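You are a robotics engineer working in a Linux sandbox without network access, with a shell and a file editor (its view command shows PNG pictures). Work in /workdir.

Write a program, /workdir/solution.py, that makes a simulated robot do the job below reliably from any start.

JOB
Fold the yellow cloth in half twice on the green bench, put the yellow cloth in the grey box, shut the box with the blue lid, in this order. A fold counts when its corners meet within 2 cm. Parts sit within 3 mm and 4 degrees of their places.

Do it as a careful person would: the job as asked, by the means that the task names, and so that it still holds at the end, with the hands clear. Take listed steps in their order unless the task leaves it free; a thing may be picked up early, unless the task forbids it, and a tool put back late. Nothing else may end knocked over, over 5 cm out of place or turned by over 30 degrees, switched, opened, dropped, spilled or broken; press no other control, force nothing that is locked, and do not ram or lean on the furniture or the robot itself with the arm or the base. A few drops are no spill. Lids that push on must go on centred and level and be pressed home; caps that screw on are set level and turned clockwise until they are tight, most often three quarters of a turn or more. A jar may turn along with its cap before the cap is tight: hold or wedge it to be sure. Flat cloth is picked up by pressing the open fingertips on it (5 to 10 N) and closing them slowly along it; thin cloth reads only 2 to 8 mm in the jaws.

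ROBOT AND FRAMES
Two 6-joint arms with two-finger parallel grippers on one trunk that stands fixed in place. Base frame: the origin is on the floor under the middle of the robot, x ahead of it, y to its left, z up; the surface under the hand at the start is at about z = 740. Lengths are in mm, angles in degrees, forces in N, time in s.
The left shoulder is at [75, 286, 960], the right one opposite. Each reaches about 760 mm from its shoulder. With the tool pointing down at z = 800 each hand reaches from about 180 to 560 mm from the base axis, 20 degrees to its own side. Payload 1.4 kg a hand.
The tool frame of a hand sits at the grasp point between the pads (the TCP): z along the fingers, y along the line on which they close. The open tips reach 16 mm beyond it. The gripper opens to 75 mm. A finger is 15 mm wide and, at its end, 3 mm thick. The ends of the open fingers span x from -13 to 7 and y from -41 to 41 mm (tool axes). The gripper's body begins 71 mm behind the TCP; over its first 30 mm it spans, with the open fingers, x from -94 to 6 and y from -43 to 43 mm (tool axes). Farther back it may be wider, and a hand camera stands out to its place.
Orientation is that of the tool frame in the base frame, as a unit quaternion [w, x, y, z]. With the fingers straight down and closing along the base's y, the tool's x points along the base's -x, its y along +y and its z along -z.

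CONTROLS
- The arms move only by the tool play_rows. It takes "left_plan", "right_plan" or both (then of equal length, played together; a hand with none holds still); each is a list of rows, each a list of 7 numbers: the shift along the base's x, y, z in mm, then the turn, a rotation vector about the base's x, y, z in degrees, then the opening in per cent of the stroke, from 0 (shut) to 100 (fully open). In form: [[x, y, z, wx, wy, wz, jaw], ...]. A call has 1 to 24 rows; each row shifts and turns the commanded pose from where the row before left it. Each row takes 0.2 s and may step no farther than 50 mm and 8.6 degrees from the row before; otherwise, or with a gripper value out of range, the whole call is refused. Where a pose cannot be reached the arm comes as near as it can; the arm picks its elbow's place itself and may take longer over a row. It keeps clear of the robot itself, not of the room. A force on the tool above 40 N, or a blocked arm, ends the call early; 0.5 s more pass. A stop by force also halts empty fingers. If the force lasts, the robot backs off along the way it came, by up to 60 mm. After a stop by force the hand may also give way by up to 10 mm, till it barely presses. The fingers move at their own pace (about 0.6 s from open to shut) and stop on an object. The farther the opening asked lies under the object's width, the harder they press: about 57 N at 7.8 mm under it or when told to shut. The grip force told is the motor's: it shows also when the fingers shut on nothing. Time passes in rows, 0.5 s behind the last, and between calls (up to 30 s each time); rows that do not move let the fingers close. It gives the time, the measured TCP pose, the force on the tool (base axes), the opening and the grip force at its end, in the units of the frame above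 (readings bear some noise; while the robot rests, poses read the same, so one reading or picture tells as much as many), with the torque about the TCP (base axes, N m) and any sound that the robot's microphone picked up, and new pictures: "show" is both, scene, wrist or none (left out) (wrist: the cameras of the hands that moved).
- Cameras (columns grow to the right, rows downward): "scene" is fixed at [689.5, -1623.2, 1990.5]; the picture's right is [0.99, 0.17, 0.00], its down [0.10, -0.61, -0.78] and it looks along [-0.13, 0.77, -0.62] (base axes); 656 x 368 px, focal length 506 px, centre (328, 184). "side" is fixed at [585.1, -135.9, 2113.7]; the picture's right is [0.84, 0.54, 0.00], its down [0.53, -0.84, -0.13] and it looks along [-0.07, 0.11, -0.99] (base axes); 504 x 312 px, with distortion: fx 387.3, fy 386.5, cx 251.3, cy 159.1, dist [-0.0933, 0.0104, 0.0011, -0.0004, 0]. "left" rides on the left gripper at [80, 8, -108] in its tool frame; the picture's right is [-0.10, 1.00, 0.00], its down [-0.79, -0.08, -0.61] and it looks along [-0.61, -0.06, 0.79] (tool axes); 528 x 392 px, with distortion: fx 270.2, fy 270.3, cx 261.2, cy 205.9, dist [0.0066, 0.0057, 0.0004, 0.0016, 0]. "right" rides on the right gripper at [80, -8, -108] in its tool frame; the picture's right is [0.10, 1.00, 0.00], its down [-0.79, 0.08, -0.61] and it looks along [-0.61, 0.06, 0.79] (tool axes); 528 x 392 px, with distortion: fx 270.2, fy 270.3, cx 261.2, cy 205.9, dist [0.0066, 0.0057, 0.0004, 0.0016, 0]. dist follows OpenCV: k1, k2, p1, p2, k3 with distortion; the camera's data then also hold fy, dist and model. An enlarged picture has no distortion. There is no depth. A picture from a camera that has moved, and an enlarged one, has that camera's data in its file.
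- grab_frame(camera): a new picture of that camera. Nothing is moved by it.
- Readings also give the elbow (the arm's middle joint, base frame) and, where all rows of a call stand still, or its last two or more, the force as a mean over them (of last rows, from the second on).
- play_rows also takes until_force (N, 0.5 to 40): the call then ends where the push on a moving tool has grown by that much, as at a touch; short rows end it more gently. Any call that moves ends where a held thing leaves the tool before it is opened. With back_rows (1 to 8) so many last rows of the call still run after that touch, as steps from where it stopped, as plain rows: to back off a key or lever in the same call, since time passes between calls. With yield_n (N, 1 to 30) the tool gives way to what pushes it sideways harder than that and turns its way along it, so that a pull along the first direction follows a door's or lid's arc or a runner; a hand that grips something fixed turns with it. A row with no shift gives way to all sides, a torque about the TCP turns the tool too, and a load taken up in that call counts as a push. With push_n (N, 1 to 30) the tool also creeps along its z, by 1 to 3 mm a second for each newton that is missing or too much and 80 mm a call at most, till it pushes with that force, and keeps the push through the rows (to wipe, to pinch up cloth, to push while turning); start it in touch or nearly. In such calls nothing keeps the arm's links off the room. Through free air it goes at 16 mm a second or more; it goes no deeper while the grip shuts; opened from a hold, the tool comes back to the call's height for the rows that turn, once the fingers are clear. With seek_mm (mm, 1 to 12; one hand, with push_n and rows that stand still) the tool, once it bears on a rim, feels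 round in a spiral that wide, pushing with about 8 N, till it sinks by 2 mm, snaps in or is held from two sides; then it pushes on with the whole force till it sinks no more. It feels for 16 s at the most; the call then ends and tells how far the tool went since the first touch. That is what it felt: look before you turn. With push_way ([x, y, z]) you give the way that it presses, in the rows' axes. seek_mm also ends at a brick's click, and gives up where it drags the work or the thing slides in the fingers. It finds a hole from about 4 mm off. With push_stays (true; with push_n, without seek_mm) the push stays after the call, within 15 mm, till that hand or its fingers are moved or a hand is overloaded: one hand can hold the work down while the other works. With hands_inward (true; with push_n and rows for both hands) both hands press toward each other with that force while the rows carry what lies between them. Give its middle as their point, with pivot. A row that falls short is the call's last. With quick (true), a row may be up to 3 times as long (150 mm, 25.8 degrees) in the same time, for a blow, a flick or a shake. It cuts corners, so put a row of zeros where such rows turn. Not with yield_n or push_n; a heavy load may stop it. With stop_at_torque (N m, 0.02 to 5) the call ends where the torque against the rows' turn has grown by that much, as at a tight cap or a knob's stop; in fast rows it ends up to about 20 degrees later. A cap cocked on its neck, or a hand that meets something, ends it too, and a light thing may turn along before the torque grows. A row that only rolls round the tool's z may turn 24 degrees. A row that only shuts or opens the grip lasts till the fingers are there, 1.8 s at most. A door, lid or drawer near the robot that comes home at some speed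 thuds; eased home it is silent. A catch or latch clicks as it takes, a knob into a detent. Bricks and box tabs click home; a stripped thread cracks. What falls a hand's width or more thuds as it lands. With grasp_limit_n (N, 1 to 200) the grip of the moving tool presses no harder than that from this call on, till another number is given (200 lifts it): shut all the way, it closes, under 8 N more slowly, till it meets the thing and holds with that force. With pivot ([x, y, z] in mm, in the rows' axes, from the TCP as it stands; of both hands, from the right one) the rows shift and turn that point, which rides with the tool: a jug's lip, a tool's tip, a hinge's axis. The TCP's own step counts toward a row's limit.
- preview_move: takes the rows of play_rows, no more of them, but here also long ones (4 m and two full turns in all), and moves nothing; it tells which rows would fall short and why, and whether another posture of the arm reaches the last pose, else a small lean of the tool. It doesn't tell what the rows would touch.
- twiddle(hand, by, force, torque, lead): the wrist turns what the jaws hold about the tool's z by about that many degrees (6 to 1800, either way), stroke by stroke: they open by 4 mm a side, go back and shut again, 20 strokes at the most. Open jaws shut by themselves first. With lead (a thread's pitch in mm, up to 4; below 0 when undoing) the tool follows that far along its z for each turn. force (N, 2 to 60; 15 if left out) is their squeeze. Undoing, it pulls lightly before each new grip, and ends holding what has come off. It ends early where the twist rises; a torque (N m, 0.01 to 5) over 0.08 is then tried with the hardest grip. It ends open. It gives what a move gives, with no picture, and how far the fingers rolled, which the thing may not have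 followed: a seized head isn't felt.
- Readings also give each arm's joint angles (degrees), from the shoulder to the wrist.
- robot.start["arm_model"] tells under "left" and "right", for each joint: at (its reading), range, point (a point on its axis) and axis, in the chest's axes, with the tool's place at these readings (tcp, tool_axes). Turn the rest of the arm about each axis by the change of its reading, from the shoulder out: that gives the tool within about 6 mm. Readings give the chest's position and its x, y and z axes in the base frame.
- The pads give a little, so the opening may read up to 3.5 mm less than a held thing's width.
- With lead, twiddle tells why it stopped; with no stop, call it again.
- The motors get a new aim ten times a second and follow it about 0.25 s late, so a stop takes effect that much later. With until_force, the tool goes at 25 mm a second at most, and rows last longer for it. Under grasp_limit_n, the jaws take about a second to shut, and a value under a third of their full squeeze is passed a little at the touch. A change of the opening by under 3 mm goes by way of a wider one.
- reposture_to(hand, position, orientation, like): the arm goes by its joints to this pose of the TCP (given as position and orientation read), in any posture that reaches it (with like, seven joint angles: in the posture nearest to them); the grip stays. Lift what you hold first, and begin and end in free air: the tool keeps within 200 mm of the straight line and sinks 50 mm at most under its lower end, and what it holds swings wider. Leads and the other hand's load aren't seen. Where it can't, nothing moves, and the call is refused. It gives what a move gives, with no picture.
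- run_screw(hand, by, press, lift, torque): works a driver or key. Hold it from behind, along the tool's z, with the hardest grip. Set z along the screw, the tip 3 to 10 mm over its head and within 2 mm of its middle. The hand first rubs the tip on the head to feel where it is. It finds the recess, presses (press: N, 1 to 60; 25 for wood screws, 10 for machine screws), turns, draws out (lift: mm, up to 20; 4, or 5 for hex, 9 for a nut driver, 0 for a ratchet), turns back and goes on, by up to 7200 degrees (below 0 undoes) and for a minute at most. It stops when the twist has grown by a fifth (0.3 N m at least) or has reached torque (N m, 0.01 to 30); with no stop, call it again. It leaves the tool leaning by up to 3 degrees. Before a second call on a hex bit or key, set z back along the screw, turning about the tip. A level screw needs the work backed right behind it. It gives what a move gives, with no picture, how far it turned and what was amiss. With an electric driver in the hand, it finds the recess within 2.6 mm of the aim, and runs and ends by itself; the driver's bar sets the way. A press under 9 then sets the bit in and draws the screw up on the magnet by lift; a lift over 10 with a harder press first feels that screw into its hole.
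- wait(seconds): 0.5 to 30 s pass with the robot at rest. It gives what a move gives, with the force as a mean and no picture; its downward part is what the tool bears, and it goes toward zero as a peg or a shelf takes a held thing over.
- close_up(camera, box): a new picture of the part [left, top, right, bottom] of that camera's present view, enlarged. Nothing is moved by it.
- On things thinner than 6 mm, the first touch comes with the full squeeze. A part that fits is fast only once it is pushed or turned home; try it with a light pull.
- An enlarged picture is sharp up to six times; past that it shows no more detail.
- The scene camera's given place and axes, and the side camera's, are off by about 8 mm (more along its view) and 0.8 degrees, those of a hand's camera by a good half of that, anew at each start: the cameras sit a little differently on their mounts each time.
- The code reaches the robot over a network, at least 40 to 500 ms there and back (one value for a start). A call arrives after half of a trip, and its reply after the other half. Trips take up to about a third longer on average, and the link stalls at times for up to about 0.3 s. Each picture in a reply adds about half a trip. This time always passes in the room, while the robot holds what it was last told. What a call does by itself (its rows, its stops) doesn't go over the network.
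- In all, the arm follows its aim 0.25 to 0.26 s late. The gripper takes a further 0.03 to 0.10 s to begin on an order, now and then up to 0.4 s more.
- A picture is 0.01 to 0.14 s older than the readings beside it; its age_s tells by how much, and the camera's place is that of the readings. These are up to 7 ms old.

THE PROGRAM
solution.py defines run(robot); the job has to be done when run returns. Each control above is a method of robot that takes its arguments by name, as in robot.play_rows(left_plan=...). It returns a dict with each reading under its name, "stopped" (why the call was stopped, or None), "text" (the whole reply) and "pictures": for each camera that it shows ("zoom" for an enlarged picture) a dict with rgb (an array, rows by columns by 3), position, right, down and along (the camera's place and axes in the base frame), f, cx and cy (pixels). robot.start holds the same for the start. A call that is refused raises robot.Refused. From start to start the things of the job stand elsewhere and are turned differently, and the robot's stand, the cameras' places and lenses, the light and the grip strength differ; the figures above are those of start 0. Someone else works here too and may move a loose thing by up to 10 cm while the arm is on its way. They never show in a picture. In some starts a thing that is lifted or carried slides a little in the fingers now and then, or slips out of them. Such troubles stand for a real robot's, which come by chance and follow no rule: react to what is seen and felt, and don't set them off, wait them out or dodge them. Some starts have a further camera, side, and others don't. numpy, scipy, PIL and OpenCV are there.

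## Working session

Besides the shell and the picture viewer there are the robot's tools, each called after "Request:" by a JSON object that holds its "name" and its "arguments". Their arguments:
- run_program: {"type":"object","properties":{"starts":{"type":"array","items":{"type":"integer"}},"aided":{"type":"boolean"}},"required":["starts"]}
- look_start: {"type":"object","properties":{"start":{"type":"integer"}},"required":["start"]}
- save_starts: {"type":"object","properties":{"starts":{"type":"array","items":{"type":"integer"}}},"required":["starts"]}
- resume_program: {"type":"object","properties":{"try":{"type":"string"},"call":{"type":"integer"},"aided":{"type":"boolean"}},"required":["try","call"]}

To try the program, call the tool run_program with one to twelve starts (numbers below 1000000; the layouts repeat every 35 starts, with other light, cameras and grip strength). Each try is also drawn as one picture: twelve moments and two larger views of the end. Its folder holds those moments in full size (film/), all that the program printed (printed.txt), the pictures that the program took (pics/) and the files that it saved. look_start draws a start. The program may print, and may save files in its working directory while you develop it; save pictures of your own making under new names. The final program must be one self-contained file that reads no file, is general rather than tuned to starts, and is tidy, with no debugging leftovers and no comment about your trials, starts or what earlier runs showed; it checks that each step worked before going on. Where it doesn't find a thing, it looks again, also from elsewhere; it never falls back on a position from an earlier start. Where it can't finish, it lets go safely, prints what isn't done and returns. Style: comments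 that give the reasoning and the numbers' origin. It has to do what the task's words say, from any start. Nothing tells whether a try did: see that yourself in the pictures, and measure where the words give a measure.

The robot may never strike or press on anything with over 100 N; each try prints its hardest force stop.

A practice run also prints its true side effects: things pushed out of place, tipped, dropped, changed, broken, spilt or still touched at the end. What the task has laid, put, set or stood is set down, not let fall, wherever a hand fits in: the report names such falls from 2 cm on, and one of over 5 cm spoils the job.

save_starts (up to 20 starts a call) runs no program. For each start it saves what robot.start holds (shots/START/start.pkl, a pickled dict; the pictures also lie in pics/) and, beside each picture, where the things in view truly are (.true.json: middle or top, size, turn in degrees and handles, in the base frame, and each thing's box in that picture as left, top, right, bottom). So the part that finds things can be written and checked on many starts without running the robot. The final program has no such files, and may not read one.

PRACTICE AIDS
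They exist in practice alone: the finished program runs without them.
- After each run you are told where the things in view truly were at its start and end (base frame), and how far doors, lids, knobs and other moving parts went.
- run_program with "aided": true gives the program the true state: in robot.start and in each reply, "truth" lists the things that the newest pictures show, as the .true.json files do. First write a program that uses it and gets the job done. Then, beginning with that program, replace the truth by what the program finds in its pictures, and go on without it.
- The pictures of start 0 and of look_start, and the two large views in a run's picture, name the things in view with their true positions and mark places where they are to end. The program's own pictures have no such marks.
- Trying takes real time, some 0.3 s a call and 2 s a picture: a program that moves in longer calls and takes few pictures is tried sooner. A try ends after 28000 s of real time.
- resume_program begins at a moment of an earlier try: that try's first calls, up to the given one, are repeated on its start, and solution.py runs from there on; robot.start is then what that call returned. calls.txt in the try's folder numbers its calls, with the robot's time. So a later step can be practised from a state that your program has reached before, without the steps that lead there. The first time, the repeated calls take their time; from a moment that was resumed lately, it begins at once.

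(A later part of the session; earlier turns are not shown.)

View /workdir/dev/m.png

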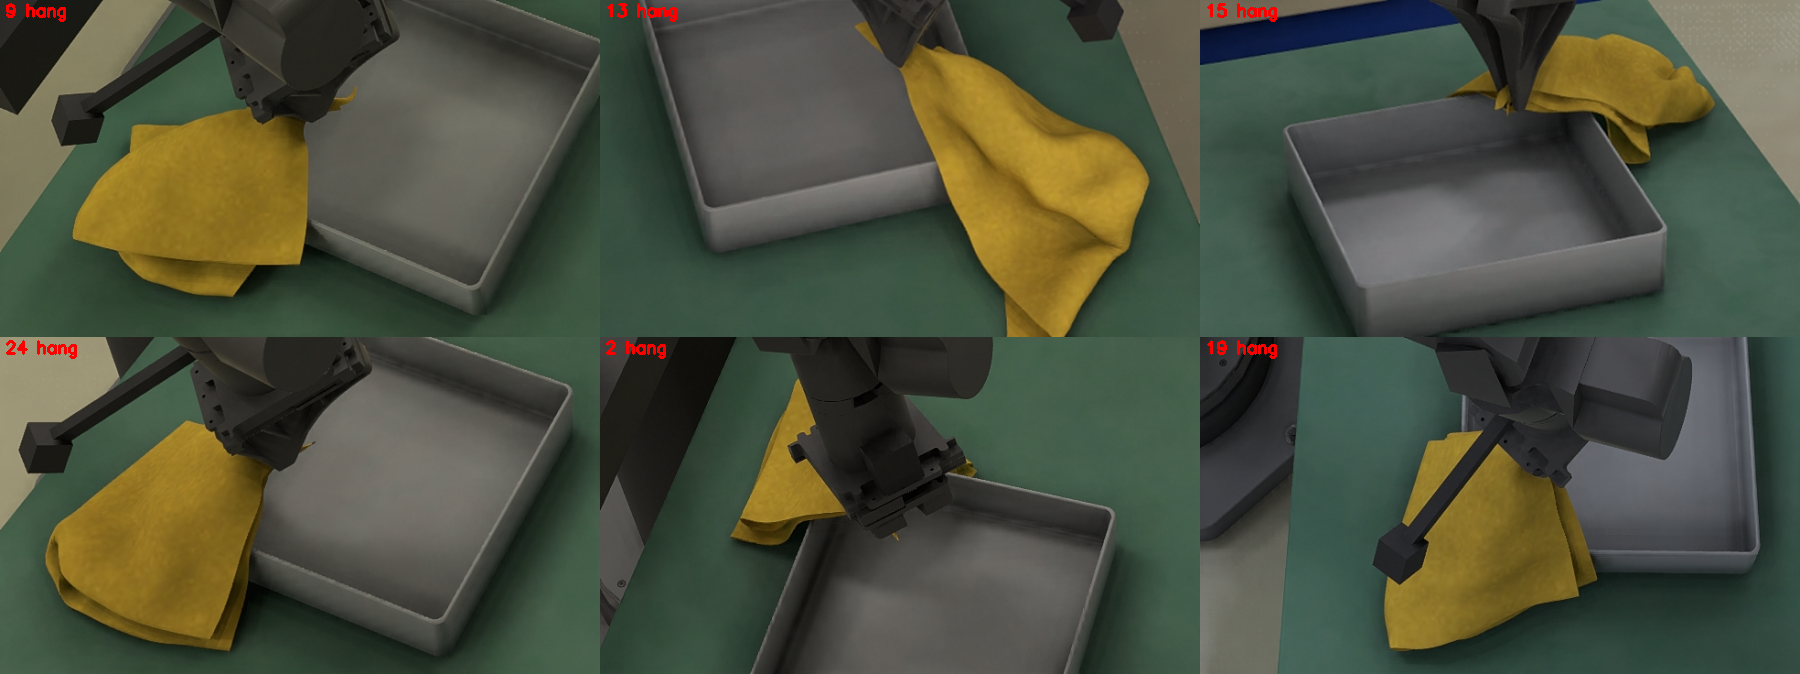

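```bash
cd /workdir && ls && wc -l src/*.py dev/*.py && cat src/a_base.py
```

```text
__pycache__
dev
pics
runs
shots
solution.py
src
start0
   688 src/a_base.py
   117 src/b_job.py
   300 src/c_cloth.py
   119 src/d_lid.py
   198 src/dbg.py
     1 dev/_ck.py
     1 dev/_p.py
   666 dev/a_base_old.py
    81 dev/an_cal.py
   481 dev/b_job_old.py
     8 dev/boxes.py
    13 dev/cams.py
   561 dev/core.py
    86 dev/dbg.py
    27 dev/e1.py
    19 dev/e10.py
    34 dev/e11.py
    12 dev/e12.py
    21 dev/e13.py
    33 dev/e14.py
    88 dev/e15.py
    44 dev/e16.py
    81 dev/e17.py
    90 dev/e18.py
    57 dev/e19.py
    41 dev/e2.py
    59 dev/e20.py
    41 dev/e21.py
   102 dev/e22.py
    46 dev/e23.py
    98 dev/e24.py
   145 dev/e25.py
    54 dev/e27.py
     6 dev/e3.py
     5 dev/e4.py
    17 dev/e5.py
    33 dev/e6.py
     8 dev/e7.py
     7 dev/e8.py
    24 dev/e9.py
    21 dev/e_cal.py
    12 dev/ev.py
    13 dev/ex.py
    23 dev/f1.py
    24 dev/f1a.py
    10 dev/f2.py
   149 dev/fold.py
    47 dev/kin.py
    11 dev/lay.py
    83 dev/lib0.py
    13 dev/list.py
    19 dev/mont.py
     7 dev/off.py
    22 dev/q1.py
     7 dev/r22.py
     8 dev/r25.py
    19 dev/t1.py
     9 dev/t2.py
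    17 dev/t_away.py
    41 dev/t_cal.py
    15 dev/t_flip.py
    15 dev/t_k.py
    19 dev/t_plan.py
    13 dev/t_reach.py
    14 dev/t_spat.py
    32 dev/t_sq.py
     7 dev/t_x.py
    14 dev/tips.py
     6 dev/wrap.py
  5202 total
import math
import re
from collections import namedtuple

import cv2
import numpy as np
from scipy import ndimage
from scipy.spatial.transform import Rotation

UP = np.array([0.0, 0.0, 1.0])
AHEAD = np.array([1.0, 0.0, 0.0])
DOWN = np.diag([-1.0, 1.0, -1.0])
JOINTS = [0, 1, 3, 4, 5, 6]
STROKE = 75.0
EMPTY = 0.8
TIP = np.array([4.0, 0.0, 16.0])
APEX = np.array([7.0, 38.5, 14.0])
STIFFNESS = np.array([80.0, 80.0, 80.0, 10.0, 10.0, 10.0])
ERROR_MEAN = np.r_[np.zeros(6), 0.04, 0.06, 0.45, np.zeros(9)]
ERROR_SIGMA = np.r_[1.5, 1.5, 1.5, 3, 3, 3, 0.03, 0.04, 0.2, 4, 4, 8, 0.5, 0.5, 0.5, 15, 15, 15]
PLAY = np.array([0.2, 0.15, 0.15, 0.25, 0.25, 0.3])
EASINGS = sorted((math.hypot(tilt, twist), tilt, twist) for tilt in range(-30, 55, 5) for twist in range(0, 40, 6))
EDGE_TERMS = 5
CELL = 4.0
GRID = np.stack(np.meshgrid(np.arange(140, 900, CELL), np.arange(-640, 640, CELL), 0.0, indexing="ij"), -1)[:, :, 0]

Slab = namedtuple("Slab", "name colour half radius depth top knob")
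LID = Slab("lid", "blue", 102.0, 10.0, 3.0, 9.0, 26.0)
BOX = Slab("box", "grey", 100.0, 9.0, 45.0, 45.0, 0.0)
KNOB = 13.0
# (z, least x, greatest x, half width at the least)
HULL = [(16, -13, 7, 0), (-12, -35, 15, 10), (-40, -60, 22, 20), (-71, -94, 30, 43), (-101, -94, 105, 43)]


class Trouble(Exception):
    """A step did not work."""


def turn(degrees):
    return cv2.Rodrigues(np.radians(np.asarray(degrees, float)))[0]


def turn_vector(matrix):
    return np.degrees(Rotation.from_matrix(matrix).as_rotvec())


def unit(v):
    return np.asarray(v, float) / np.linalg.norm(v)


def heading(degrees):
    return np.array([np.cos(np.radians(degrees)), np.sin(np.radians(degrees)), 0.0])


def bearing(v):
    return np.degrees(np.arctan2(v[1], v[0]))


def wrap(degrees, period=360.0):
    return (degrees + period / 2) % period - period / 2


def hand_axes(yaw=0.0, tilt=0.0):
    return turn([0, 0, yaw]) @ turn([0, -tilt, 0]) @ DOWN


def fit(blocks, mean, sigma, scales, first=None):
    x = np.array(mean if first is None else first, float)
    weight = 1.0 / np.asarray(sigma, float) ** 2
    for scale in scales:
        normal, slope = np.diag(weight), weight * (x - mean)
        for function, index in blocks:
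            part = x[index]
            miss = function(part)
            if len(miss) == 0:
                continue
            jac = np.array([function(part + 1e-3 * e) - miss for e in np.eye(len(part))]).T / 1e-3
            trust = 1.0 / (1.0 + (miss / scale) ** 2)
            normal[np.ix_(index, index)] += jac.T @ (jac * trust[:, None])
            slope[index] += jac.T @ (trust * miss)
        x -= np.linalg.solve(normal, slope)
    return x


class Arm:
    def __init__(self, name, start):
        self.name = name
        self.side = 1 if name == "left" else -1
        model, chest = start["arm_model"][name], np.array(start["chest position"])
        self.zero = np.array(model["at"])[JOINTS]
        self.limits = np.array(model["range"])[JOINTS]
        self.points = np.array(model["point"])[JOINTS] + chest
        self.axes = np.array([unit(a) for a in np.array(model["axis"])[JOINTS]])
        self.tool = (np.array(model["tcp"]) + chest,
                     Rotation.from_matrix(np.array(model["tool_axes"]).T).as_matrix())
        self.base = self.points[0]
        place, rot, points, _ = self.chain(np.array([0, 0, 90, 90, 90, 0]))
        self.shoulder = points[1] - self.base
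        self.wrist = rot.T @ (np.array([points[5][0], place[1], points[4][2]]) - place)
        forearm = points[3] - points[2]
        self.lengths = points[2][2] - points[1][2], np.linalg.norm(forearm), points[3][2] - points[4][2]
        self.crook = math.atan2(forearm[2], forearm[0])
        self.errors = ERROR_MEAN.copy()
        self.trim = np.zeros(6)
        self.read(start)
        self.command = self.chain(self.angles)[:2]
        self.adrift = True
        self.jaw = self.width
        place, axes = camera_pose(start["pictures"][name])
        self.mount = (self.command[1].T @ (place - self.command[0]), self.command[1].T @ axes)

    def read(self, reply):
        self.angles = np.array(reply[self.name + "_joint angles"])[JOINTS]
        self.width = reply[self.name + "_gripper_width"]
        self.force = np.array(reply.get(self.name + "_mean force", reply[self.name + "_ft_force"]))

    def chain(self, angles):
        rot, shift, points, axes = np.eye(3), np.zeros(3), [], []
        for point, axis, angle in zip(self.points, self.axes, angles - self.zero):
            points.append(rot @ point + shift)
            axes.append(rot @ axis)
            rot = rot @ turn(axis * angle)
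            shift = points[-1] - rot @ point
        return rot @ self.tool[0] + shift, rot @ self.tool[1], np.array(points), np.array(axes)

    def moments(self, angles):
        place, rot, points, axes = self.chain(angles)
        masses = [(2, points[2], 9.0), (3, points[3], 8.0), (6, place + rot @ [-40, 0, -120], 12.0)]
        return np.array([sum(np.cross(at - points[j], -UP * newtons) @ axes[j] / 1000
                             for link, at, newtons in masses if link > j) for j in (1, 2, 3)])

    def slack(self, angles, errors=None, moments=None):
        errors = self.errors if errors is None else errors
        moments = self.moments(angles) if moments is None else moments
        return errors[:6] + np.r_[0, errors[6:9] * moments, 0, 0]

    def pose(self):
        place, rot = self.chain(self.angles + self.slack(self.angles))[:2]
        return place + self.errors[15:], rot

    def tip(self):
        place, rot = self.pose()
        return place + rot @ TIP

    def lens(self, errors=None):
        errors = self.errors if errors is None else errors
        return self.mount[0] + self.mount[1] @ errors[9:12], self.mount[1] @ turn(errors[12:15])

    def camera(self, angles, errors=None, moments=None, play=0.0):
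        errors = self.errors if errors is None else errors
        place, rot = self.chain(angles + self.slack(angles, errors, moments) + play)[:2]
        offset, axes = self.lens(errors)
        return place + errors[15:] + rot @ offset, rot @ axes

    def solve(self, place, rot, margin=0.0):
        wrist = place - self.errors[15:] + rot @ self.wrist - self.base
        swing = math.atan2(wrist[1], wrist[0])
        cos, sin = math.cos(swing), math.sin(swing)
        x, _, z = (np.array([[cos, sin, 0], [-sin, cos, 0], [0, 0, 1]]) @ rot).T
        pitch = math.atan2(z[0], z[2]) % (2 * math.pi)
        level = np.array([math.cos(pitch), 0, -math.sin(pitch)])
        roll = math.atan2(x @ [-z[1] * math.sin(pitch), math.hypot(z[0], z[2]), -z[1] * math.cos(pitch)], x @ level)
        upper, fore, link = self.lengths
        out = math.hypot(wrist[0], wrist[1]) - self.shoulder[0] - link * math.sin(pitch)
        high = wrist[2] - self.shoulder[2] - link * math.cos(pitch)
        bend = (out ** 2 + high ** 2 - upper ** 2 - fore ** 2) / (2 * upper * fore)
        if abs(bend) > math.cos(math.radians(3 * margin)):
            return None
        bend = math.acos(bend)
        lift = math.atan2(out, high) - math.atan2(fore * math.sin(bend), upper + fore * math.cos(bend))
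        elbow = bend + self.crook
        angles = np.degrees([-self.side * swing, lift, elbow, pitch - lift - elbow,
                             math.pi / 2 + self.side * math.asin(z[1]), -self.side * roll])
        inside = (angles > self.limits[:, 0] + margin).all() and (angles < self.limits[:, 1] - margin).all()
        return angles if inside else None

    def reaches(self, tip, rot, margin=6.0):
        place = tip - rot @ TIP
        camera, palm = place + rot @ self.mount[0] - self.base, place - 100 * rot[:, 2] - self.base
        clear = (camera[0] > 130 or camera[2] > -40) and palm[0] > 170
        return clear and self.solve(place, rot, margin) is not None

    def ease(self, tip, rot, margin=6.0):
        """The reachable axes nearest to the wanted ones, and how far they differ."""
        swing = bearing(tip - self.base)
        back = -np.sign(wrap(bearing(-rot[:, 0]) - swing))
        for cost, tilt, twist in EASINGS:
            eased = turn(heading(swing - 90) * tilt) @ turn(UP * back * twist) @ rot
            if self.reaches(tip, eased, margin):
                return eased, cost
        return rot, np.inf

    def aim(self, tip, rot):
        angles = self.solve(tip - rot @ TIP, rot)
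        if angles is None:
            raise Trouble(f"the {self.name} hand cannot reach {np.round(tip)}")
        return angles - self.slack(angles)

    def order(self, tip, rot, push=None):
        angles = self.aim(tip, rot)
        if push is not None:
            points, axes = self.chain(angles)[2:]
            angles = angles + np.degrees(np.cross(axes, tip - points) @ push / 1000 / STIFFNESS)
        return self.chain(angles + self.trim)[:2]


def camera_pose(picture):
    axes = np.c_[picture["right"], picture["down"], picture["along"]]
    return np.array(picture["position"], float), Rotation.from_matrix(axes).as_matrix()


class View:
    def __init__(self, picture, arm=None):
        self.rgb = picture["rgb"]
        self.arm = arm
        self.angles = None if arm is None else arm.angles.copy()
        self.place, self.axes = camera_pose(picture) if arm is None else arm.camera(arm.angles)
        self.focal = picture["f"]
        self.matrix = np.array([[picture["f"], 0, picture["cx"] - 0.5],
                                [0, picture.get("fy", picture["f"]), picture["cy"] - 0.5], [0, 0, 1]])
        self.dist = np.array(picture.get("dist", np.zeros(5)), float)
        hsv = cv2.cvtColor(cv2.GaussianBlur(self.rgb, (0, 0), 0.7), cv2.COLOR_RGB2HSV).astype(int)
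        hue, sat, val = 2 * hsv[..., 0], hsv[..., 1], hsv[..., 2]
        self.yellow = (hue > 32) & (hue < 70) & (sat > 145) & (val > 35)
        self.green = (hue > 80) & (hue < 190) & (sat > 45) & (val > 18)
        self.blue = (hue > 205) & (hue < 250) & (sat > 80) & (val > 40)
        self.grey = (sat < 60) & (val > 55) & ~self.green

    def rays(self, pixels):
        if len(pixels) == 0:
            return np.zeros((0, 3))
        flat = cv2.undistortPoints(np.array(pixels, float).reshape(-1, 1, 2), self.matrix, self.dist)
        return np.c_[flat.reshape(-1, 2), np.ones(len(pixels))]

    def on_level(self, pixels, z):
        rays = self.rays(pixels) @ self.axes.T
        return self.place + rays * ((z - self.place[2]) / np.minimum(rays[:, 2:], -1e-3))

    def pixels(self, points):
        local = (np.asarray(points, float).reshape(-1, 3) - self.place) @ self.axes
        flat = local[:, :2] / np.maximum(local[:, 2:], 1e-6)
        ahead = (local[:, 2] > 1) & (np.abs(flat).max(axis=1) < 1.5)
        x, y = np.where(ahead[:, None], flat, 0.0).T
        k1, k2, p1, p2, k3 = self.dist
        r2 = x * x + y * y
        radial = 1 + r2 * (k1 + r2 * (k2 + r2 * k3))
        bent = np.c_[x * radial + 2 * p1 * x * y + p2 * (r2 + 2 * x * x),
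                     y * radial + p1 * (r2 + 2 * y * y) + 2 * p2 * x * y]
        return np.where(ahead[:, None], bent * np.diag(self.matrix)[:2] + self.matrix[:2, 2], -1e4)

    def at(self, image, pixels, order=0):
        pixels = np.asarray(pixels)
        return ndimage.map_coordinates(image, [pixels[..., 1], pixels[..., 0]], order=order)

    def border(self, mask, outside, shade, every=5):
        """Sub-pixel points where the mask meets the outside mask."""
        labels, _ = ndimage.label(mask)
        mask = mask & (np.bincount(labels.ravel())[labels] > 300)
        contours = cv2.findContours(mask.astype(np.uint8), cv2.RETR_EXTERNAL, cv2.CHAIN_APPROX_NONE)[0]
        if not contours:
            return np.zeros((0, 2))
        pixels = np.vstack([c[::every, 0] for c in contours])
        pixels = pixels[((pixels > 6) & (pixels < np.array(mask.shape[::-1]) - 7)).all(axis=1)]
        slope = np.dstack(np.gradient(cv2.GaussianBlur(mask.astype(np.float32), (0, 0), 2))[::-1])
        out = -slope[pixels[:, 1], pixels[:, 0]]
        out /= np.linalg.norm(out, axis=1, keepdims=True) + 1e-9
        keep = self.at(outside, pixels + 5 * out) & self.at(outside, pixels + 3 * out)
        pixels, out = pixels[keep], out[keep]
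        steps = np.arange(-4, 4.01, 0.25)
        profile = self.at(shade, pixels[:, None] + steps[:, None] * out[:, None], 1)
        high, low = profile[:, :4].mean(axis=1), profile[:, -4:].mean(axis=1)
        share = np.clip((profile - low[:, None]) / (high - low + 1e-6)[:, None], 0, 1)
        return pixels + out * (0.25 * share.sum(axis=1) - 4.125)[:, None]

    def yellowness(self):
        return self.rgb.astype(np.float32) @ np.float32([1.0, 0.3, -0.8])

    def rim(self, mask, every=3):
        rgb = self.rgb.astype(np.float32)
        return self.border(mask, self.green, rgb @ np.float32([0.5, -1.0, 0.5]), every)

    def cloth_border(self, every=5):
        return self.border(self.yellow, self.green, self.yellowness(), every)


def finger_apexes(view):
    """Pixels of the two finger ends, each only where cloth lies behind it."""
    arm, found = view.arm, {}
    shade = view.yellowness()
    for sign in (1, -1):
        local = (APEX * [1, sign, 1] - arm.mount[0]) @ arm.mount[1]
        u, v = np.round(view.matrix @ local / local[2])[:2].astype(int)
        left, top = u - 40, v - 35
        patch, cloth = shade[top:v + 35, left:u + 40], view.yellow[top:v + 35, left:u + 40]
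        if cloth.mean() < 0.3:
            continue
        bright, dark = np.median(patch[cloth]), np.percentile(patch, 2)
        fine = cv2.resize(patch, None, fx=4, fy=4, interpolation=cv2.INTER_LINEAR)
        labels, _ = ndimage.label(fine < (bright + dark) / 2)
< truncated lines 379-484 >
...es = cameras[key]
            ways = rays @ axes.T
            depth = (x[8] + 1.5 - place[2]) / np.minimum(ways[:, 2], -0.05)
            off, normals = outline_miss(place[:2] + ways[:, :2] * depth[:, None],
                                        x[:8].reshape(4, 2), x[9:shape].reshape(4, -1))
            slant = np.abs(ways[:, 2]) / np.hypot(ways[:, 2], (ways[:, :2] * normals).sum(axis=1))
            return off * slant * view.focal / depth / 0.7
        return miss

    def apex_block(view, sign, ray):
        def miss(x):
            offset, axes = view.arm.lens(x)
            local = (APEX * [1, sign, 1] - offset) @ axes
            return (local[:2] / local[2] - ray[:2]) * view.focal / 0.7
        return miss

    def square(x):
        sides = np.linalg.norm(x.reshape(4, 2) - np.roll(x.reshape(4, 2), 1, axis=0), axis=1)
        return np.r_[(sides - sides.mean()) / 4, (np.linalg.norm(x[:2] - x[4:6]) - np.linalg.norm(x[2:4] - x[6:])) / 10]

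    def anchor_block(arm):
        angles = np.mean([view.angles for view in views if view.arm is arm], axis=0)
        read, moments = arm.chain(angles)[0], arm.moments(angles)
        return lambda x: (arm.chain(angles + arm.slack(angles, x, moments))[0] + x[15:] - read) / 4

    blocks += [(square, np.arange(8))] + [(anchor_block(arm), own[arm]) for arm in arms]
    for view in views:
        play = sum(map(len, mean)) + np.arange(6)
        mean.append(np.zeros(6))
        sigma.append(PLAY)
        pixels = view.cloth_border()
        near = np.linalg.norm(view.on_level(pixels, bench) - corners.mean(axis=0), axis=1) < 300
        edges.append((edge_block(view, view.rays(pixels[near]), view.arm.moments(view.angles)),
                      np.r_[np.arange(shape), own[view.arm], play]))
        blocks += [(apex_block(view, sign, view.rays([pixel])[0]), own[view.arm])
                   for sign, pixel in finger_apexes(view).items()]
    x = fit(edges + blocks, np.concatenate(mean), np.concatenate(sigma), [60, 40, 25, 15, 10, 6, 4, 3, 2, 2, 2, 2])
    for arm in arms:
        arm.errors = x[own[arm]]
    misses = [np.percentile(np.abs(f(x[i])), 75) * 0.7 if len(f(x[i])) else 0.0 for f, i in edges]
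    play = np.abs([x[i[-6:]] / PLAY for _, i in edges]).max()
    note("calibrate", x[8], np.round(misses, 2).tolist(), play, len(blocks) - 3)  #D
    return Sheet(np.c_[x[:8].reshape(4, 2), np.full(4, x[8])], x[9:shape].reshape(4, -1)), max(misses) < 1.5 and play < 4


def spot_slab(views, slab, height):
    """Rough pose of the box or lid: a square rimmed with its colour, with green all round it."""
    counts = np.zeros((3, GRID[..., 0].size))
    for view in views:
        pixels = view.pixels(GRID + UP * height)
        counts += [view.at(mask, pixels) for mask in (getattr(view, slab.colour), view.yellow, view.green)]
    seen = counts.sum(axis=0).reshape(GRID.shape[:2]) > 0
    own, yellow, green = (counts / (counts.sum(axis=0) + 1e-6)).reshape(3, *GRID.shape[:2]).astype(np.float32)
    reach = np.arange(-38, 39) * CELL
    offsets = np.stack(np.meshgrid(reach, reach, 0.0, indexing="ij"), -1)[:, :, 0]
    best = 0.0, None
    for yaw in range(-42, 48, 6):
        out = np.abs(offsets @ turn(UP * yaw)).max(axis=-1) - slab.half
        score = 1.0
        for share, low, high in ((own + yellow, -slab.half - 1, -2), (own, -18, -2), (green + 0.4 * ~seen, 2, 18)):
            zone = ((out > low) & (out < high)).astype(np.float32)
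            score = score * cv2.filter2D(share.astype(np.float32), -1, zone / zone.sum(), borderType=cv2.BORDER_CONSTANT)
        if score.max() > best[0]:
            best = score.max(), (GRID.reshape(-1, 3)[score.argmax()] + UP * height, turn(UP * yaw))
    note("spot", slab.name, best[0], best[1] and (best[1][0], bearing(best[1][1][:, 0])))  #D
    return best[1] if best[0] > 0.25 else None


def trace_slab(views, slab, guess, sigma, gate=25.0):
    """Fits the silhouette; gives the pose and how many of the four sides were seen to fit."""
    rays = [view.rays(view.rim(getattr(view, slab.colour))) @ view.axes.T for view in views]
    eyes = np.vstack([np.tile(view.place, (len(own), 1)) for view, own in zip(views, rays)])
    rays = np.vstack(rays)
    steep = rays[:, 2] < -0.3
    eyes, rays = eyes[steep], rays[steep]

    def pose(x):
        return guess[0] + x[:3], turn(x[3:]) @ guess[1]

    def grazes(x):
        place, rot = pose(x)
        start, way = (eyes - place) @ rot, rays @ rot
        depth = (np.linspace(0, -slab.depth, 2 + int(slab.depth / 6)) - start[:, 2:]) / way[:, 2:]
        points = start[:, None, :2] + way[:, None, :2] * depth[..., None]
        corner = np.abs(points) - (slab.half - slab.radius)
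        out = np.linalg.norm(np.maximum(corner, 0), axis=-1) + np.minimum(corner.max(axis=-1), 0) - slab.radius
        return out.min(axis=1), points[np.arange(len(out)), out.argmin(axis=1)]

    near = np.abs(grazes(np.zeros(6))[0]) < gate
    eyes, rays = eyes[near], rays[near]
    x = fit([(lambda x: grazes(x)[0], np.arange(6))], np.zeros(6), sigma, [15, 10, 6, 3, 2, 1, 1, 0.7])
    out, points = grazes(x)
    points = points[np.abs(out) < 1.5]
    sides = np.bincount(np.round(np.arctan2(points[:, 1], points[:, 0]) / (np.pi / 2)).astype(int) % 4, minlength=4)
    note("trace", slab.name, pose(x)[0], turn_vector(pose(x)[1]), sides, len(out), np.round(np.median(np.abs(out)), 2) if len(out) else None)  #D
    return pose(x), int((sides >= 10).sum())


def between(a, b, t):
    return a[0] + t * (b[0] - a[0]), turn(t * turn_vector(b[1] @ a[1].T)) @ a[1]


def viewpoint(arm, target, distance, yaw, tilt=0.0, ahead=22.0):
    """A pose from which the hand camera sees the target, `ahead` degrees off the tool's z."""
    for extra in range(0, 60, 5):
        rot = turn(heading(bearing(target - arm.base) - 90) * extra) @ hand_axes(yaw, tilt)
        sight = rot @ [-np.sin(np.radians(ahead)), 0, np.cos(np.radians(ahead))]
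        tip = target - distance * sight + rot @ (TIP - arm.mount[0])
        if arm.reaches(tip, rot):
            return tip, rot
    return None


class Rig:
    def __init__(self, robot):
        self.robot = robot
        self.left, self.right = self.arms = [Arm(name, robot.start) for name in ("left", "right")]
        self.fixed = [name for name in ("scene", "side") if name in robot.start["pictures"]]
        self.bench = 740.0
        self.reply = robot.start
        self.free = np.zeros(GRID.shape[:2], bool)
        self.places = {"cloth": None, "box": None, "lid": None}

    def play(self, commands, jaws=None, **options):
        """commands: arm -> list of commanded poses, one for each row."""
        count, done = len(next(iter(commands.values()))), 0
        while done < count:
            part, plans = range(done, min(done + 24, count)), {}
            for arm, poses in commands.items():
                rows = plans[arm.name + "_plan"] = []
                for k in part:
                    arm.jaw = arm.jaw if jaws is None else jaws[k]
                    step = np.r_[poses[k][0] - arm.command[0], turn_vector(poses[k][1] @ arm.command[1].T)]
                    step /= max(1.0, np.linalg.norm(step[:3]) / 49, np.linalg.norm(step[3:]) / 8.5)
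                    rows.append([*step.tolist(), float(np.clip(100 * arm.jaw / STROKE, 0, 100))])
                    arm.command = arm.command[0] + step[:3], turn(step[3:]) @ arm.command[1]
            self.reply = self.robot.play_rows(**plans, **options)
            for arm in self.arms:
                arm.read(self.reply)
            stopped, done = self.reply["stopped"] or "", part.stop
            if stopped or "out of reach" in self.reply["text"]:
                note("STOPPED", self.reply["time_s"], [k.replace("out of reach, approached as far as the arm can","short")[:105] for k in self.reply["text"].split("\n") if not re.match("(left|right|chest|time)[_ ][a-z_ ]*:|stops so|.*joints allow", k)], [a.width for a in commands])  #D
                for arm in commands:
                    if stopped or arm.name + " hand out of reach" in self.reply["text"]:
                        arm.command, arm.adrift = arm.chain(arm.angles)[:2], True
                row = re.search(r"row (\d+)", stopped)
                if not (row and "left the tool" in stopped and all(arm.width > EMPTY for arm in commands)):
                    return False
                done = min(part.start + int(row.group(1)), count - 1)
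        return True

    def follow(self, tracks, speed, jaw=None, **options):
        """tracks: arm -> commanded poses to pass through; speed in mm/s."""
        tracks = {arm: [arm.command] + list(track) for arm, track in tracks.items()}
        cost = np.max([[max(np.linalg.norm(b[0] - a[0]) / (0.2 * speed),
                            np.linalg.norm(turn_vector(b[1] @ a[1].T)) / min(8.0, 0.1 * speed), 1e-6)
                        for a, b in zip(track, track[1:])] for track in tracks.values()], axis=0)
        marks = np.r_[0, np.cumsum(cost)]
        pace = np.ones(int(np.ceil(marks[-1])) + 1)
        pace[0] = pace[-1] = 0.5
        where = np.interp(np.cumsum(pace) / pace.sum() * marks[-1], marks, np.arange(len(marks)))
        legs = np.minimum(where.astype(int), len(cost) - 1)
        commands = {arm: [between(track[k], track[k + 1], w - k) for k, w in zip(legs, where)]
                    for arm, track in tracks.items()}
        return self.play(commands, None if jaw is None else [jaw] * len(where), **options)

    def move(self, stations, speed=100.0, jaw=None):
        """stations: a list of dicts arm -> (tip, axes), passed in straight lines."""
        if not self.follow({arm: [arm.order(*poses[arm]) for poses in stations] for arm in stations[0]}, speed, jaw):
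            raise Trouble("a move was cut short")

    def travel(self, goals, jaw=None):
        tracks = {}
        for arm, (tip, rot) in goals.items():
            arm.trim = np.zeros(6)
            goal = arm.aim(tip, rot)
            track = [arm.chain(arm.angles + t * (goal - arm.angles))[:2] for t in np.linspace(0, 1, 9)]
            floor = min(track[0][0][2], track[-1][0][2])
            tracks[arm] = [(place + UP * max(0.0, floor - place[2]), axes) for place, axes in track[1:]]
        if not self.follow(tracks, 220.0, jaw):
            return False
        for arm in goals:
            if arm.adrift:
                self.anchor(arm)
        return True

    def allows(self, stations):
        """Asks the robot whether it would pass these stations clear of itself."""
        plans = {}
        for arm in stations[0]:
            if any(arm.solve(poses[arm][0] - poses[arm][1] @ TIP, poses[arm][1]) is None for poses in stations):
                return False
            track = [arm.command] + [arm.order(*poses[arm]) for poses in stations]
            plans[arm.name + "_plan"] = [[*(b[0] - a[0]).tolist(), *turn_vector(b[1] @ a[1].T).tolist(), min(100.0, 100 * arm.jaw / STROKE)]
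                                         for a, b in zip(track, track[1:])]
        text = self.robot.preview_move(**plans)["text"]
        if "fall short" in text: note("preview", text[:150])  #D
        return "fall short" not in text

    def anchor(self, arm):
        x, y, z, w = Rotation.from_matrix(arm.command[1]).as_quat()
        try:
            self.reply = self.robot.reposture_to(hand=arm.name, position=arm.command[0].tolist(), orientation=[w, x, y, z],
                                                 like=self.reply[arm.name + "_joint angles"])
        except self.robot.Refused:
            return
        arm.read(self.reply)
        arm.adrift = False

    def settle(self, poses, tolerance=1.0):
        for _ in range(3):
            off = {arm: pose for arm, pose in poses.items()
                   if np.linalg.norm((arm.tip() - pose[0]) * [1, 1, 0.5]) > tolerance
                   or np.linalg.norm(turn_vector(arm.pose()[1] @ pose[1].T)) > 0.5 * tolerance}
            if not off:
                break
            for arm, pose in off.items():
                arm.trim = np.clip(arm.trim + 0.8 * (arm.aim(*pose) - arm.angles), -2, 2)
            self.play({arm: [arm.order(*pose)] * 2 for arm, pose in off.items()})
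        show(self, "settled", list(poses), poses)  #D

    def press(self, poses, force):
        tracks = {arm: [arm.order(tip - UP, rot), arm.order(tip, rot, -force * UP)] for arm, (tip, rot) in poses.items()}
        if not self.follow(tracks, 40.0):
            raise Trouble("the hand met something on its way down")

    def hold(self, arms, jaws):
        return self.play({arm: [arm.command] * len(jaws) for arm in arms}, jaws)

    def home(self, arm):
        return np.array([280.0, arm.side * 330.0, self.bench + 220]), hand_axes()

    def look(self, arm):
        return View(self.robot.grab_frame(camera=arm.name)["pictures"][arm.name], arm)

    def look_fixed(self):
        return [View(self.robot.grab_frame(camera=name)["pictures"][name]) for name in self.fixed]

    def chart(self, views):
        free, taken = False, False
        for view in views:
            pixels = view.pixels(GRID + UP * self.bench)
            free = free | view.at(view.green | view.yellow, pixels)
            taken = taken | view.at(view.blue | view.grey, pixels)
        self.free = np.where(free | taken, free, self.free.ravel()).reshape(self.free.shape)

    def room(self):
        """A function: how far points lie inside the free part of the bench (below 0: outside)."""
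        free = ndimage.binary_closing(self.free, iterations=2)
        depth = CELL * (ndimage.distance_transform_edt(free) - ndimage.distance_transform_edt(~free))
        return lambda points: ndimage.map_coordinates(depth, ((points - GRID[0, 0])[:, :2] / CELL).T, order=1, mode="nearest")

    def gap(self, points):
        """How near the points come to the box, the lid or its knob."""
        least = np.inf
        for slab in (BOX, LID):
            pose = self.places[slab.name]
            if pose is not None:
                local = (points - pose[0]) @ pose[1]
                for half, top in ((slab.half, 0.0), (KNOB, slab.knob)):
                    out = np.c_[np.abs(local[:, :2]) - half, local[:, 2] - top]
                    least = min(least, (np.linalg.norm(np.maximum(out, 0), axis=1) + np.minimum(out.max(axis=1), 0)).min())
        return least


def hull(stations, jaw):
    """Points on the outside of the hands at these stations."""
    local = np.array([(x, sign * max(half, jaw / 2 + 4), z) for z, low, high, half in HULL
                      for x in np.linspace(low, high, 5) for sign in (-1, 0, 1)]) - TIP
    return np.vstack([tip + local @ rot.T for poses in stations for tip, rot in poses.values()])


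def eased(poses):
    return {arm: (tip, arm.ease(tip, rot)[0]) for arm, (tip, rot) in poses.items()}


def shifted(poses, shift):
    return {arm: (tip + shift, rot) for arm, (tip, rot) in poses.items()}


def raised(poses, height):
    return eased(shifted(poses, UP * height))
```

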